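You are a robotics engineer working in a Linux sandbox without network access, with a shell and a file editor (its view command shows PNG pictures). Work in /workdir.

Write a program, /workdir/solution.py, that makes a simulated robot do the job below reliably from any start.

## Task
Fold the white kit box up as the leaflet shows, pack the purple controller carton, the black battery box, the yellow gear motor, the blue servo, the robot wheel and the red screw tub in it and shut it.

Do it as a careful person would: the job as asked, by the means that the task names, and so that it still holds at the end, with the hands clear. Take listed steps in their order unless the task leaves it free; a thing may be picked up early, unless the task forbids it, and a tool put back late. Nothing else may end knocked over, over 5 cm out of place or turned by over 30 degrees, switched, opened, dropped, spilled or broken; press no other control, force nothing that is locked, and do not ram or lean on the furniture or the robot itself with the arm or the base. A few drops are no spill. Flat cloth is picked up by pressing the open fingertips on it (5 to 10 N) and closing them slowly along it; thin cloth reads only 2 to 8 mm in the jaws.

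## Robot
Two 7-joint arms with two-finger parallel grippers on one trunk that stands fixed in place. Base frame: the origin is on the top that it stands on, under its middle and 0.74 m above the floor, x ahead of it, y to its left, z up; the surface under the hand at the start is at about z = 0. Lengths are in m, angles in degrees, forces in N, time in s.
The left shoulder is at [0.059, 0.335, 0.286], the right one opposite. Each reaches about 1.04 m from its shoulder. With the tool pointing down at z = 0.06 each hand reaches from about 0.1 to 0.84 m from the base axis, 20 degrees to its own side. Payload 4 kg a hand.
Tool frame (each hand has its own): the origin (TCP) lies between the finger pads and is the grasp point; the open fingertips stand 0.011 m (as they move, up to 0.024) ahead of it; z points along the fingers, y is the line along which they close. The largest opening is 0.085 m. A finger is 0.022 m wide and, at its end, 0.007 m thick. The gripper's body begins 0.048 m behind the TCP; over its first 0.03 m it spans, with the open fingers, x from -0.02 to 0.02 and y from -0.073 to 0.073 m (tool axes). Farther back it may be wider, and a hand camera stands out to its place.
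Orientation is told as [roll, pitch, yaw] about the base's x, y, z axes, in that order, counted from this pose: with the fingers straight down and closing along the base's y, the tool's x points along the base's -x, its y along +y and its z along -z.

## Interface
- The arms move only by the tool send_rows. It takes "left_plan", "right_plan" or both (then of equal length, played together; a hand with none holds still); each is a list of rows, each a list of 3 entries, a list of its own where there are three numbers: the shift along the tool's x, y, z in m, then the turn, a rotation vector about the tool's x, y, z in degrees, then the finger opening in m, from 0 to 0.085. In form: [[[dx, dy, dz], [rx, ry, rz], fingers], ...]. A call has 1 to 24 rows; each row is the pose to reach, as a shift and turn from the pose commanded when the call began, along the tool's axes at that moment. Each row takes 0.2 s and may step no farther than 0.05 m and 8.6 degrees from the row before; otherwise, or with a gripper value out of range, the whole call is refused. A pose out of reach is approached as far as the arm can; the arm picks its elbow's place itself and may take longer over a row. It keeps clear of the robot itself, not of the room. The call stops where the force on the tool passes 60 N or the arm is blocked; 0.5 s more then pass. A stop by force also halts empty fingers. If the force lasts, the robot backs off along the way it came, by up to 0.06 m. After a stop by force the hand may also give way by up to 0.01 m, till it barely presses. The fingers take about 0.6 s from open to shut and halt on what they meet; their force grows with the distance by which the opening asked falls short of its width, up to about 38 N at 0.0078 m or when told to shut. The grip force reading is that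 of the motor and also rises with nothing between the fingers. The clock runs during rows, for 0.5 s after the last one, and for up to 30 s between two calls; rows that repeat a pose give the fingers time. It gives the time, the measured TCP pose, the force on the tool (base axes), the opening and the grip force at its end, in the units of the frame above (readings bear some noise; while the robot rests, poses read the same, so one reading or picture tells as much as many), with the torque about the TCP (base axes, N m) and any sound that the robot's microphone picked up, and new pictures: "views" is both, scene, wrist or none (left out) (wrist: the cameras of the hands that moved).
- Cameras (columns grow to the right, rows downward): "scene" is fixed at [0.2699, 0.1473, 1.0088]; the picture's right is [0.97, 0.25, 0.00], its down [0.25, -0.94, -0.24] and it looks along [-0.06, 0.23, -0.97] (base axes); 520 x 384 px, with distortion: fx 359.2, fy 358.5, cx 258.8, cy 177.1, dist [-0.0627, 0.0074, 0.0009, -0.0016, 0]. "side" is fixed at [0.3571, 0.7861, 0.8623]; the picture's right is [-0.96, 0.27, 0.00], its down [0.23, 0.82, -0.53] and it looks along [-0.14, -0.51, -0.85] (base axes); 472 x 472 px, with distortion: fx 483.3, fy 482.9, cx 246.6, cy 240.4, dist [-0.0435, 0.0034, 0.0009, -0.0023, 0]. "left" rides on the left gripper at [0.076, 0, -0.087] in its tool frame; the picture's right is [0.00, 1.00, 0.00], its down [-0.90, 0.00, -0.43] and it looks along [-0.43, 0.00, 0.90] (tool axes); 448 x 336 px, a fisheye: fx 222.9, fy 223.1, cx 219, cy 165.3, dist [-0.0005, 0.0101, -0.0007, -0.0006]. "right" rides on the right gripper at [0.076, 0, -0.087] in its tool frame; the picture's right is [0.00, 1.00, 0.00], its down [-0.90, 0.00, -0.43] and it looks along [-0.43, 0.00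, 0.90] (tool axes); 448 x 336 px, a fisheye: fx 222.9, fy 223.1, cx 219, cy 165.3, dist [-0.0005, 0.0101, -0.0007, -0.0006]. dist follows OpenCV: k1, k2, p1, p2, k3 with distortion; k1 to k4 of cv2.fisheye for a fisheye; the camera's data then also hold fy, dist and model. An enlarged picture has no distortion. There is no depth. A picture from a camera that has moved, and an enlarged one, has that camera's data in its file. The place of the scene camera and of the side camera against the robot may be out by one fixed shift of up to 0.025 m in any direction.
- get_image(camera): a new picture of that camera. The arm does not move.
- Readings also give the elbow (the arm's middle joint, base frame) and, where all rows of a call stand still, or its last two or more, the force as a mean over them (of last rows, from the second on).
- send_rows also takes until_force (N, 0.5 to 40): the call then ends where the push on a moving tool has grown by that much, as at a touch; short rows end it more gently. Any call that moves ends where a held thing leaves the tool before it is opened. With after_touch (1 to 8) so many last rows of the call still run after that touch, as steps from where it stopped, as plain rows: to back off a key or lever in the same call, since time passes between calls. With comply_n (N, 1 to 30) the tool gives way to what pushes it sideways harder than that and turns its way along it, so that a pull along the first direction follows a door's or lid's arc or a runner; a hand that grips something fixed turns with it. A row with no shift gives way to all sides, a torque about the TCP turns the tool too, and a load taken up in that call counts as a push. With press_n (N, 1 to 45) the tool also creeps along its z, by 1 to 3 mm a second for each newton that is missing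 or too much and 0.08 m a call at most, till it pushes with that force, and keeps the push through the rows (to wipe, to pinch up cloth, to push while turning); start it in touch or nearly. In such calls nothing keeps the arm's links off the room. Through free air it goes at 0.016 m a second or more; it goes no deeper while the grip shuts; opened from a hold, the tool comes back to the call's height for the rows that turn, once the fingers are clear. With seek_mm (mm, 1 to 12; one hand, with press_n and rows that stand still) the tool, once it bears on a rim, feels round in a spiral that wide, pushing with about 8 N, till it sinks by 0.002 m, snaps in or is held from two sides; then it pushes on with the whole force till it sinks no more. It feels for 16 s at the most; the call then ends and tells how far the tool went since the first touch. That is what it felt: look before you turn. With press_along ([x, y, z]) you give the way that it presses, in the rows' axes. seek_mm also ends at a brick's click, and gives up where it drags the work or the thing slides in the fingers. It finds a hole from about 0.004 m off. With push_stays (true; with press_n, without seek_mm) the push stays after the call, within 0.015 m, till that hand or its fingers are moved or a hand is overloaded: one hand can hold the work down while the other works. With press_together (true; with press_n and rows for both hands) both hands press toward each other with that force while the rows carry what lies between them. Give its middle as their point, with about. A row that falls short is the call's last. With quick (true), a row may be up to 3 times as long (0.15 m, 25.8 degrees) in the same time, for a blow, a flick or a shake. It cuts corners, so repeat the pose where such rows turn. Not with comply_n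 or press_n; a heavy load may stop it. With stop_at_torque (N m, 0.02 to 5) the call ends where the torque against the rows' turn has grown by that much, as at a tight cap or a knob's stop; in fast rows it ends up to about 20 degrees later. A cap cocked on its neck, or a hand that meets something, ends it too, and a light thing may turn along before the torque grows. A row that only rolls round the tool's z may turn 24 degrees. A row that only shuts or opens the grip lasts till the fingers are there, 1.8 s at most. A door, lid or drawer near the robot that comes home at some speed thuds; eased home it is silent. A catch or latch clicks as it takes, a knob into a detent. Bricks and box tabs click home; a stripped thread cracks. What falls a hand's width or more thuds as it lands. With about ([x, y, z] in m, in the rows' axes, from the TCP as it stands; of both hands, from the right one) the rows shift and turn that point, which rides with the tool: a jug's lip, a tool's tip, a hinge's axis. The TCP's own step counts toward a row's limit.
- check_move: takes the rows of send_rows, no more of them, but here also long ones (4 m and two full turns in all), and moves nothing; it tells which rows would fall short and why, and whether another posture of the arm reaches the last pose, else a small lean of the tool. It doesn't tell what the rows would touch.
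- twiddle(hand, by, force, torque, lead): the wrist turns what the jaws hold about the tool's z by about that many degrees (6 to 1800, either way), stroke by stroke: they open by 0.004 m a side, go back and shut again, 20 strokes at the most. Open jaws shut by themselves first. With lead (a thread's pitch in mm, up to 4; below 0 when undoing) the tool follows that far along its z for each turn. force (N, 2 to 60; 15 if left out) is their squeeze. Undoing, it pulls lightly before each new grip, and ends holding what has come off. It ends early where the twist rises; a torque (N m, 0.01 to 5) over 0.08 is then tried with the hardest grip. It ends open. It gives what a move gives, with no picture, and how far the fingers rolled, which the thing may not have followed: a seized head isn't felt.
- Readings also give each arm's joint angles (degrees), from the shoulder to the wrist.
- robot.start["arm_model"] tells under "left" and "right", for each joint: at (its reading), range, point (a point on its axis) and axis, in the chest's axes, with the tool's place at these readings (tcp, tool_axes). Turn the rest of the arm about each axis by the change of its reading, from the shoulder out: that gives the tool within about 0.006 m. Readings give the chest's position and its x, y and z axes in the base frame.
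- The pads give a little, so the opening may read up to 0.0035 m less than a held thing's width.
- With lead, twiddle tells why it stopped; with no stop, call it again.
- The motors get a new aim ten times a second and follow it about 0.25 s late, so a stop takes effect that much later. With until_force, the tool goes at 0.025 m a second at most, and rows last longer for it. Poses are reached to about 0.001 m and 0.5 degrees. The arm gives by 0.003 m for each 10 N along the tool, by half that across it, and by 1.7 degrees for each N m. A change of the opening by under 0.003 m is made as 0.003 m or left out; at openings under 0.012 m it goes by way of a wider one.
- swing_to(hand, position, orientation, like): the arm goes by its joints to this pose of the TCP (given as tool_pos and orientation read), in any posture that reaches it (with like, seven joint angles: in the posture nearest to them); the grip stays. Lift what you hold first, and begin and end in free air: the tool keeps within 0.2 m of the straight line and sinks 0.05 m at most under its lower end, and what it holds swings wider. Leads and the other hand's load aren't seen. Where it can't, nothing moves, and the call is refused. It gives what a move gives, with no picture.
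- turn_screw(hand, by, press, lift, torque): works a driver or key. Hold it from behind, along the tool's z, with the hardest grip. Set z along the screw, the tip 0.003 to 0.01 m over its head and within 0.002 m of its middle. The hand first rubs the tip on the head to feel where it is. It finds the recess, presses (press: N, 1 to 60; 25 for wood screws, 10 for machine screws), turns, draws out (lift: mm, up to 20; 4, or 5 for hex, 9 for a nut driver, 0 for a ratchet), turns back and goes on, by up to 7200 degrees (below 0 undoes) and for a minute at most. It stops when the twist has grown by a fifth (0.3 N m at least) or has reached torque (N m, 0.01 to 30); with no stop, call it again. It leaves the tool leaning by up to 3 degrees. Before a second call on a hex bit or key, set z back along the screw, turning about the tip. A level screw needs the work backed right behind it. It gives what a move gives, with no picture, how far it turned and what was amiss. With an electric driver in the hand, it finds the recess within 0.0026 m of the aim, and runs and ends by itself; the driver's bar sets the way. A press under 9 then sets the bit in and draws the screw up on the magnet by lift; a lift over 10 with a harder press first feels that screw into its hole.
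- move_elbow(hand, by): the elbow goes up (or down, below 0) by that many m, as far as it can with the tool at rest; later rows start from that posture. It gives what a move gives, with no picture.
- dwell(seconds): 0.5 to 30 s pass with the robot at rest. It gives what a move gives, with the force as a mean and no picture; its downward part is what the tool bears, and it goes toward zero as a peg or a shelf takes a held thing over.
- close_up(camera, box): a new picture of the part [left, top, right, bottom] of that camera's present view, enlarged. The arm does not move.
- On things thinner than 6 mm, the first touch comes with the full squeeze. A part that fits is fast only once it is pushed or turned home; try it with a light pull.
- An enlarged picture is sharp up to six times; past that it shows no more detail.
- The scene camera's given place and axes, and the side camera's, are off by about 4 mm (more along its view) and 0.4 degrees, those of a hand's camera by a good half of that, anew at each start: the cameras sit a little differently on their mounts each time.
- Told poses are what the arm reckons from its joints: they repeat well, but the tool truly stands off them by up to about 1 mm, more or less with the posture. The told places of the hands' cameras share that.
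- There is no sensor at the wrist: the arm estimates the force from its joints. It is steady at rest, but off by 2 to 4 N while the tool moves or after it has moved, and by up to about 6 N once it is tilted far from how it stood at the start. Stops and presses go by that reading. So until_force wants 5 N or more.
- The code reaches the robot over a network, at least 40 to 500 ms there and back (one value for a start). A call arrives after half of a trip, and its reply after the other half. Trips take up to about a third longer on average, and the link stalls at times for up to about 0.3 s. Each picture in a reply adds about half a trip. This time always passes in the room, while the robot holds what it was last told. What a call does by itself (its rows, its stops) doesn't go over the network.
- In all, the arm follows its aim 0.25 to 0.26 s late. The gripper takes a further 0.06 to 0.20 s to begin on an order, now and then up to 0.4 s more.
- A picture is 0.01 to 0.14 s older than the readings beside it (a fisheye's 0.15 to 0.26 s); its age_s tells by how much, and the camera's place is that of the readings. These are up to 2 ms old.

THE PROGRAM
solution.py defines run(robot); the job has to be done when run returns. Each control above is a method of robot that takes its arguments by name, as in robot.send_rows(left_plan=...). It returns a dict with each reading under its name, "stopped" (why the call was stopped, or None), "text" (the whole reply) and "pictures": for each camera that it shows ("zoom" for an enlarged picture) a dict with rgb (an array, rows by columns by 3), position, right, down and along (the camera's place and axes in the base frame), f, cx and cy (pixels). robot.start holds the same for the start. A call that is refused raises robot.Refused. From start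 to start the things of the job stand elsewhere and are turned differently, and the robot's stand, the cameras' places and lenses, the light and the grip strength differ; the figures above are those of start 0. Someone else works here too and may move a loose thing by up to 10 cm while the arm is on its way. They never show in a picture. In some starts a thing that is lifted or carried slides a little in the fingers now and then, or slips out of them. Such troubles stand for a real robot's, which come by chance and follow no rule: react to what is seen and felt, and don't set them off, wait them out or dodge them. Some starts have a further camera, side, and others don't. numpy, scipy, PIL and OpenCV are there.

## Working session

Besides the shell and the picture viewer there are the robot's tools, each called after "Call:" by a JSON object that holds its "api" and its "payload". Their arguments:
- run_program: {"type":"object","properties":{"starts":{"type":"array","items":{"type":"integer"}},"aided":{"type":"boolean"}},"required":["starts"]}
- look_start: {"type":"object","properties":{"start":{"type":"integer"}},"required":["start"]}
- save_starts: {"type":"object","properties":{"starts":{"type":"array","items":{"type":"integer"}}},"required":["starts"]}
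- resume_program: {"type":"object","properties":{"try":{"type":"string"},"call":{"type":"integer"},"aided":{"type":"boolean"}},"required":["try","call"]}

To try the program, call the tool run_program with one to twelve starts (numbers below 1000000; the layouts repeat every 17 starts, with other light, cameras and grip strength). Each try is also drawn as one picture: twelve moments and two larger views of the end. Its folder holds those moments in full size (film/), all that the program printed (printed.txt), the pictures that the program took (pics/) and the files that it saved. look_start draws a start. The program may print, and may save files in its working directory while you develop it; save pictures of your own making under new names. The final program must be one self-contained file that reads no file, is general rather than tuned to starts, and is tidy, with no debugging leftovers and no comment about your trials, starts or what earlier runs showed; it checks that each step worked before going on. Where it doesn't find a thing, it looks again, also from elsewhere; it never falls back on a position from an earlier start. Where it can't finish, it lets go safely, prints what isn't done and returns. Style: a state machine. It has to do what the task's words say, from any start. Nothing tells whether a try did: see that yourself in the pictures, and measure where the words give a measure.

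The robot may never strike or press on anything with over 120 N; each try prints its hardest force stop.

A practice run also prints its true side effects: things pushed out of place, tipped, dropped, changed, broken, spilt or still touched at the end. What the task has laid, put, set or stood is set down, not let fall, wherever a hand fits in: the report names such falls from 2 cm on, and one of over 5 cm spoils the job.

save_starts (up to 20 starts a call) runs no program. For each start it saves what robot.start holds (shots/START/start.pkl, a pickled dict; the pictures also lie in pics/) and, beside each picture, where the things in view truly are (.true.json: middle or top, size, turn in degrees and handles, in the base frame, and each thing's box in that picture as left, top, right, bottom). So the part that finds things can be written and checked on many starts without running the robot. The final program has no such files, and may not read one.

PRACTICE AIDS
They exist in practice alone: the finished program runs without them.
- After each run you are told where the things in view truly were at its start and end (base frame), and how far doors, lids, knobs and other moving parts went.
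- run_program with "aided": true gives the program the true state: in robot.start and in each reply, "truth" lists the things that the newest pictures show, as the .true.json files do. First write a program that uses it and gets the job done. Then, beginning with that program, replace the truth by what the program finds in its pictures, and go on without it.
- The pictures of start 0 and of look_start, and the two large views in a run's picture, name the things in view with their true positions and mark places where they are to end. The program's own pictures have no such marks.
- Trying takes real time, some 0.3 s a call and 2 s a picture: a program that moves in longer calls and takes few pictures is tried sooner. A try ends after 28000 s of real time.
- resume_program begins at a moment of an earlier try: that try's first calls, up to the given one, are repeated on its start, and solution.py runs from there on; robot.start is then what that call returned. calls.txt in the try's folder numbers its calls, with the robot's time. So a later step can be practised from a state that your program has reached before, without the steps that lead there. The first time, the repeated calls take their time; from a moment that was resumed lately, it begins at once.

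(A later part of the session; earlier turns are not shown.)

```bash
cd /workdir && ls && wc -l src/*
```

```text
C.sh
F.sh
L.sh
R.sh
base.py
dev.py
devmodel.py
devroom.py
e1.py
e10.py
e11.py
e12.py
e13.py
e14.py
e15.py
e16.py
e17.py
e18.py
e19.py
e2.py
e20.py
e21.py
e22.py
e23.py
e24.py
e25.py
e26.py
e27.py
e2b.py
e3.py
e4.py
e5.py
e6.py
e7.py
e8.py
e9.py
geo0.py
ld.py
lib.py
mk.sh
mos.py
o1.txt
o2.txt
p1.py
pic.py
pics
q1.py
q2.py
q3.py
q4.py
q5.py
q6.py
rooms
rooms.py
runs
s1.py
s2.py
s3.py
s4.py
sheet.py
shots
sim.py
solution.py
src
src_bak1
src_bak2
src_bak3
src_bak4
src_bak5
start0
t1.py
t2.py
t3.py
t4.py
t5.py
t6.py
t7.py
top.py
v
v1.py
v2.py
v3.py
v4.py
v5.py
v6.py
v7.py
v8.py
v9.py
   195 src/10_geometry.py
   396 src/20_planner.py
   330 src/30_strokes.py
    80 src/33_steps.py
   169 src/35_placing.py
   277 src/37_pictures.py
   145 src/38_tracking.py
   198 src/39_room.py
   163 src/40_motion.py
   409 src/50_job.py
  2362 total
```

```bash
cd /workdir && cat src/50_job.py
```

```text
# ---------------------------------------------------------------- the state machine

MOST_TRIES, MOST_SLIDES, MOST_TROUBLES = 5, 7, 14
CLEAR_VOTE, FOLDED_EAR_WIDTH, LEAST_GRIP = 120, 0.0052, 0.009

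# A thing in a hand: the tool's lean, the thing's measures as it is held, and where it was taken.
Grip = collections.namedtuple("Grip", "hand lean kind origin")


def apart(a, b, points):
    return np.linalg.norm(a(points) - b(points), axis=-1).max()


def item_block(name, frame):
    kind = KINDS[name]
    half = vec(kind.length, kind.width, 0) * (0.44 if kind.round else 0.5)
    return Block(frame, -half, half + Z * (kind.height + TRAY_FLOOR))


class Job:
    """Each state is a method that does its part and returns the next state."""

    def __init__(self, robot):
        self.robot, self.planner = robot, Planner(robot.start)
        self.hands = Hands(robot, self.planner)
        self.eyes, self.placer = Eyes(robot, self.hands), Placer(self.planner)
        self.todo, self.tries = list(itertools.chain(*STAGES)), collections.Counter()
        self.step = self.plan = self.held = self.last_place = self.unchecked = self.pinched = None
        self.slides, self.troubles, self.sights = 0, 0, []

    def run(self):
        state = self.survey
        while state:
            try:
                state = state()
            except (Trouble, self.robot.Refused) as trouble:
                print(f"{self.step or 'looking round'}: {trouble}")
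                self.troubles += 1
                state = self.recover if self.troubles < MOST_TROUBLES else self.give_up if state != self.give_up else None
        print("Not done: " + ", ".join(self.todo) if self.todo else "The box is folded, packed and shut.")

    # ---- what the states share

    @property
    def box(self):
        return self.eyes.tracker.box

    @property
    def folds(self):
        return self.eyes.tracker.folds

    def stages(self):
        return [names for names in ([name for name in stage if name in self.todo] for stage in STAGES) if names]

    def bring(self, choices, frame):
        self.hands.bring(choices, frame, standing_blocks(self.box, self.folds))

    def touched(self, shift):
        self.eyes.tracker.loosen(shift, 2.0)
        self.sights = []

    def go_and_see(self, target, distance, hands=HANDS):
        """Take a hand's camera to a new view of a place; gives the pictures, those of the fixed cameras too."""
        choices = []
        for hand in hands:
            blockers = np.r_[POLE_SPHERES, BASE_SPHERES, np.c_[self.hands.spheres(OTHER[hand])[0], ARM_RADII]]
            earlier = [axes for other, axes in self.sights if other == hand or len(hands) > 1]
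            options = viewpoints(target, distance, self.hands.aim[hand].width, earlier, blockers)
            options.avoiding(standing_blocks(self.box, self.folds), allowance=-0.02)
            choices.append(self.planner.alone(options, Frame(), self.hands.joints(), (hand,)))
        choice = max(filter(None, choices), key=lambda c: merit(c.room, c.price), default=None)
        if not choice:
            return self.eyes.look(*hands, *self.eyes.fixed)
        self.sights.append((choice.hand, choice.stroke.axes[0]))
        self.bring([choice], Frame())
        return self.eyes.look(choice.hand, *self.eyes.fixed)

    def see_box(self, *hands):
        """Make sure of the box's place, from where the hands are or else from better places."""
        verdict = self.eyes.follow_box(self.eyes.look(*hands, *self.eyes.fixed[:1]))
        for attempt in range(4):
            if verdict != "lost" and self.eyes.tracker.doubt() < 0.0022:
                return attempt == 0
            verdict = self.eyes.follow_box(self.go_and_see(self.box.origin, 0.4), reach=0.16 + 0.2 * attempt)
        if verdict == "lost":
            raise Trouble("the box is not to be found")
        return False

    def still_there(self, planned, *hands):
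        """A last look with the hands in place; true if the plan holds."""
        return self.see_box(*hands) and apart(planned, self.box, FLOOR_CORNERS) < 0.008

    def learn_room(self, views):
        self.planner.things = self.eyes.obstacles(views)
        self.placer.table, self.placer.tray = self.eyes.table, self.eyes.tray

    # ---- the states

    def survey(self):
        """Find everything, and let each hand's camera see the blank from two sides, which shows how it is mounted."""
        eyes = self.eyes
        views = eyes.look(*eyes.fixed, *HANDS)
        for _ in range(2):
            eyes.find_all(views)
            self.learn_room(views)
            left, right = (self.go_and_see(self.box(Y * 0.06), 0.42, (hand,)) for hand in HANDS)
            views += left[:1] + right
        if eyes.follow_box(left[:1] + right, reach=0.3) != "seen":
            raise Trouble("the blank is not to be found")
        along = eyes.table.frame.axes[:, 0] * np.sign((self.box.origin - eyes.tray.origin) @ eyes.table.frame.axes[:, 0])
        views += self.go_and_see(eyes.table.frame.origin + along * (eyes.table.half[0] - 0.25), 0.5)
        self.learn_room(views)
        return self.choose

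    def choose(self):
        """Take the roomiest step of those that are due, or make room."""
        if self.held:
            return self.stow
        if not self.todo:
            return None
        due = self.stages()[0]
        self.step = due[0]
        if any(self.tries[name] >= MOST_TRIES for name in due) or self.slides > MOST_SLIDES:
            return self.give_up
        if self.step in KINDS and self.unseen():
            return self.seek
        for name in set(due) & set(KINDS):
            self.placer.pickers[name] = [hand for hand in HANDS if self.pick_plan(name, hand, GRIP_LEANS)]
        plans = {name: self.placer.plan(Step(name, self.folds), self.box, self.hands.joints()) for name in due}
        plans = {name: plan for name, plan in plans.items() if plan and plan[0] > GOOD_MERIT - 0.006 * self.slides}
        if not plans:
            return self.slide
        self.step = max(plans, key=lambda name: plans[name][0])
        self.plan = plans[self.step]
        return self.fetch if self.step in KINDS else self.fold

    def slide(self):
        """Move the box over the table: by a standing wall, or while it is flat with a pressing fingertip."""
        self.slides += 1
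        planned = self.box
        move = self.placer.move(planned, self.folds, self.stages(), self.hands.joints())
        if not move:
            return self.choose
        frames, choice = move
        if apart(frames[-1], self.placer.goal, FLOOR_CORNERS) > 0.01:
            self.slides -= 0.7
        hand, stroke = choice.hand, choice.stroke
        self.bring([choice], planned)
        if not self.still_there(planned, hand):
            return self.choose
        way = stroke.placed(self.box).poses()
        self.touched(0.004)
        if "wall" in stroke.note:
            self.hands.follow({hand: way[1:] + way[-1:] * 2})
            for frame in (frames[1:][i:i + 12] for i in range(0, len(frames) - 1, 12)):
                self.hands.follow({hand: [stroke.placed(f).poses()[-1]._replace(pace=0.015) for f in frame]})
                self.eyes.tracker.put_box(frame[-1], 0.004)
            self.hands.follow({hand: stroke.placed(frames[-1]).poses()[-2::-1]})
        else:
            self.drag(hand, way, frames[-1].origin)
        self.see_box(hand)
        return self.choose

    def drag(self, hand, way, goal):
        """The fingertip slips on the card, so look how far the card has followed and go on."""
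        pressing, left = way[-1], DRAG_SLIP * np.linalg.norm(goal - self.box.origin)
        self.hands.follow({hand: way[1:]})
        for _ in range(3):
            rest = goal - self.box.origin
            length = min(np.linalg.norm(rest), left)
            if length < 0.004:
                break
            pressing, left = pressing._replace(position=pressing.position + unit(rest) * length), left - length
            self.hands.follow({hand: [pressing]})
            self.eyes.tracker.put_box(Frame(self.box.origin + unit(rest) * length / DRAG_SLIP, self.box.axes), 0.008)
            self.eyes.follow_box(self.eyes.look(hand, *self.eyes.fixed))
        self.hands.follow({hand: [pressing._replace(position=pressing.position + Z * HOVER, load=0.0, pace=0.02)]})

    def fold(self):
        """One hand presses the card down, where the step needs that, and the other makes the stroke."""
        planned, (_, worker, holder) = self.box, self.plan
        choices = [choice for choice in (worker, holder) if choice]
        self.bring(choices, planned)
        if not self.still_there(planned, *(choice.hand for choice in choices)):
            self.tries[self.step] += 0.5
            return self.choose
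        self.tries[self.step] += 1
        if holder:
            press = holder.stroke.placed(self.box).poses()
            self.hands.follow({holder.hand: press[1:4]})
            self.touched(0.0007)
            self.eyes.follow_box(self.eyes.look(worker.hand), reach=0.02)
        way, pause = worker.stroke.placed(self.box).poses(), worker.stroke.note.get("pause", 0)
        self.unchecked, self.pinched = self.step, None
        self.hands.follow({worker.hand: way[:pause]})
        self.pinched = self.hands.width(worker.hand)
        if self.step in ("inner wall", "lid"):
            return self.shut if self.step == "lid" else self.seat
        self.hands.follow({worker.hand: way[pause:]})
        if holder:
            self.hands.follow({holder.hand: press[-2::-1]})
        return self.check

    def seat(self):
        """While the jaws hold the two walls together, the other hand presses on their top; it stays till the jaws are out."""
        _, worker, holder = self.plan
        way, press = worker.stroke.placed(self.box).poses(worker.stroke.note["pause"]), holder.stroke.placed(self.box).poses(4)
        for hand, poses in ((holder.hand, press[:-2]), (worker.hand, way[:-1]), (holder.hand, press[-2:-1]),
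                            (worker.hand, way[-1:]), (holder.hand, press[-1:])):
            self.hands.follow({hand: poses})
        return self.check

    def shut(self):
        """The front hand lets go of the wall and tucks the flap in, while the rear hand brings the lid down."""
        _, rear, front = self.plan
        pause, propped = rear.stroke.note["pause"], rear.stroke.note["propped"]
        lid, tuck = (choice.stroke.placed(self.box).poses() for choice in (rear, front))
        for ways in ({front.hand: tuck[4:6]}, {rear.hand: lid[pause:propped]}, {front.hand: tuck[6:-3]},
                     {rear.hand: [lid[propped]], front.hand: [tuck[-3]]}, {front.hand: tuck[-2:]},
                     {rear.hand: lid[propped + 1:]}):
            self.hands.follow(ways)
        return self.check

    def check(self):
        """See what the stroke has done to the creases."""
        name, eyes, possible = self.unchecked, self.eyes, outcomes(self.unchecked)
        good = np.array([made(name, {**self.folds, **outcome}) for outcome in possible])
        felt = name in EARS and (self.pinched or 0) > FOLDED_EAR_WIDTH
        self.touched(0.003 if self.plan[2] else 0.008)
        eyes.expect(possible, 1 + 2 * CLEAR_VOTE * felt)
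        for attempt in range(4):
            views = self.go_and_see(self.box(PANELS[name].crease * (0.5, 0.7, 0)), 0.36) if attempt else eyes.look(*HANDS, *eyes.fixed)
            verdict = eyes.follow_box(views, possible)
            lead = abs(eyes.votes[good].max() - eyes.votes[~good].max())
            exact = name in EARS + ("inner wall",) or eyes.tracker.doubt(name) < 2.5
            if verdict != "lost" and lead > CLEAR_VOTE and exact and eyes.tracker.doubt() < 0.0022:
                break
        self.unchecked, self.slides = None, 0
        if made(name, self.folds):
            self.todo.remove(name)
        else:
            self.hands.set_jaws(self.plan[1].hand, WIDEST)
        return self.choose

    def seek(self):
        """Look for the things that are still to be packed: where they should be, then all over the table."""
        eyes, table = self.eyes, self.eyes.table
        places = [(place, 0.3, 0.24) for place in (self.last_place, eyes.tray.origin, self.box.origin) if place is not None]
        places += [(table.frame(X * share * table.half[0]), 0.45, 2.0) for share in (0, 0.6, -0.6)]
        for target, distance, reach in places:
            if self.unseen():
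                views = self.go_and_see(target, distance)
                for name in self.unseen():
                    if eyes.find_item(name, views, target, reach) and self.packed(name):
                        self.todo.remove(name)
        self.tries.update(2 * self.unseen())
        return self.choose if set(self.todo) & set(KINDS) else self.count

    def unseen(self):
        return [name for name in KINDS if name in self.todo and name not in self.eyes.items]

    def pick_plan(self, name, hand, leans):
        places = {**self.eyes.items, **{other: self.box @ slot_of(KINDS[other]) for other in set(KINDS) - set(self.todo)}}
        obstacles = [item_block(other, frame) for other, frame in places.items() if other != name]
        item, options = self.eyes.items[name], pick_strokes(KINDS[name], leans)
        gap = clearance(obstacles + standing_blocks(self.box, self.folds), item(options.spheres), HAND_RADII).min(1)
        options.room = np.minimum(options.room, 2 * gap + 0.016)
        return self.planner.without("tray").alone(options, item, self.hands.joints(), (hand,))

    def place_plan(self, grip, joints):
        options = place_strokes(grip.kind, (grip.lean,), slot_of(grip.kind))
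        return self.planner.alone(options, self.box, {grip.hand: joints}, (grip.hand,))

    def fetch(self):
        """Take the next thing up."""
        name, eyes, hands, pairs = self.step, self.eyes, self.hands, []
        kind = KINDS[name]
        for hand, lean in itertools.product(self.placer.pickers[name], GRIP_LEANS):
            pick = self.pick_plan(name, hand, (lean,))
            place = pick and self.place_plan(Grip(hand, lean, kind, None), pick.joints[-1])
            if place:
                pairs.append((merit(min(pick.room, place.room), pick.price + place.price), pick))
        if not pairs:
            return self.slide
        pick, planned = max(pairs, key=lambda pair: pair[0])[1], eyes.items.pop(name)
        hand, self.last_place = pick.hand, planned.origin
        self.tries[name] += 0.5
        self.bring([pick], planned)
        if not eyes.find_item(name, eyes.look(hand), planned.origin, 0.14):
            return self.choose
        swivel = 0.0 if kind.round else wrap(eyes.items[name].yaw - planned.yaw, 180)
        item = Frame(eyes.items[name].origin, planned.axes @ turn(Z, swivel))
        if apart(planned, item, np.r_[[X, -X]] * 0.05) > 0.02:
            return self.choose
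        way = pick.stroke.placed(item).poses()
        del eyes.items[name]
        hands.follow({hand: way[:2]})
        if hands.feel_down(hand, way[2]) < 0.006:
            hands.follow({hand: way[3:]})
            hands.set_jaws(hand, 0.0)
            if LEAST_GRIP < hands.width(hand) < way[2].width - 0.002:
                self.held = Grip(hand, pick.stroke.note["lean"], kind._replace(width=hands.width(hand)), item)
                hands.shift(hand, Z * HOVER, 0.02)
                return self.stow
        hands.set_jaws(hand, way[0].width)
        hands.follow({hand: way[:1]})
        return self.choose

    def holding(self):
        """Whether the thing is still between the fingers; if not, it should lie about under them."""
        hand = self.held.hand
        self.last_place = self.hands.pose(hand).position * (1, 1, 0)
        if self.hands.width(hand) < LEAST_GRIP:
            self.held = None
        return bool(self.held)

    def set_down(self, way):
        """Lower the held thing till it stands and let it go; False, with it still held, if it met something high up."""
        hand, hands = self.held.hand, self.hands
        hands.follow({hand: way[:2]})
        stands = hands.feel_down(hand, way[2]) < 0.028 and self.holding()
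        if stands:
            self.held = None
            hands.set_jaws(hand, hands.width(hand) + 0.008)
        hands.follow({hand: [way[-1]._replace(width=hands.aim[hand].width)]})
        return stands

    def stow(self):
        """Set the held thing down in its place in the box, and see that it stands there."""
        name, planned, grip = self.step, self.box, self.held
        if not self.holding():
            return self.choose
        place = self.place_plan(grip, self.hands.joints()[grip.hand])
        if not place or self.tries[name] > MOST_TRIES:
            return self.put_back
        self.bring([place], planned)
        if not self.holding() or not self.still_there(planned, grip.hand):
            return self.choose
        done = self.set_down(place.stroke.placed(self.box).poses())
        self.touched(0.0007 if done else 0.004)
        if not done:
            self.tries[name] += 1
        elif self.eyes.find_item(name, self.eyes.look(grip.hand), self.last_place, 0.12) and self.packed(name):
            self.todo.remove(name)
            self.slides = 0
        return self.choose if set(self.todo) & set(KINDS) else self.count

    def packed(self, name):
        """Whether a thing lies in the box, and either in its own place or where it is better left."""
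        kind, item = KINDS[name], self.eyes.items[name]
        if (np.abs(self.box.local(item.origin)[:2]) > (HALF_X - 0.01, HALF_Y - 0.01)).any():
            return False
        askew = not kind.round and abs(wrap(item.yaw - self.box.yaw - 90, 180)) > 20
        placed = not askew and np.linalg.norm(item.origin - self.box((*kind.slot, 0))) < 0.01
        return placed or self.tries[name] > 1.5 or not any(self.pick_plan(name, hand, GRIP_LEANS) for hand in HANDS)

    def put_back(self):
        """Set the held thing down where it was taken."""
        grip = self.held
        options = place_strokes(grip.kind, (grip.lean,), Frame(Z * TRAY_FLOOR))
        choice = self.planner.without("tray").alone(options, grip.origin, self.hands.joints(), (grip.hand,))
        if choice:
            self.bring([choice], grip.origin)
        if not choice or not self.set_down(choice.stroke.placed(grip.origin).poses()) and self.held:
            raise Trouble("there is no place to set the thing down")
        return self.choose

    def count(self):
        """See all six things in the box before it is shut."""
        missing = list(KINDS)
        for _ in range(3):
            views = self.go_and_see(self.box.origin, 0.3)
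            self.eyes.follow_box(views)
            missing = [name for name in missing if not self.eyes.find_item(name, views[:1], self.box.origin, 0.11)]
            if not missing:
                break
        for name in missing:
            self.eyes.items.pop(name, None)
            self.tries[name] += 1
        self.todo += missing
        return self.choose

    def recover(self):
        """Let go of the card, lift the hands clear and see how things stand."""
        for hand in sorted(HANDS, key=lambda hand: self.hands.push(hand)[2], reverse=True):
            self.lift(hand)
        if not self.step:
            return self.survey
        if self.unchecked:
            return self.check
        self.touched(0.004)
        self.see_box(*HANDS)
        return self.choose

    def lift(self, hand):
        hands, aim = self.hands, self.hands.aim[hand]
        if aim.position[2] < HOVER + 0.02:
            if not (self.held and self.held.hand == hand) and hands.width(hand) > aim.width + 0.001:
                hands.set_jaws(hand, min(hands.width(hand) + 0.016, WIDEST))
            hands.shift(hand, Z * (HOVER + 0.03 - aim.position[2]), EASY, may_stop=True)

    def give_up(self):
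        for hand in HANDS:
            self.lift(hand)
        return None


def run(robot):
    Job(robot).run()
```

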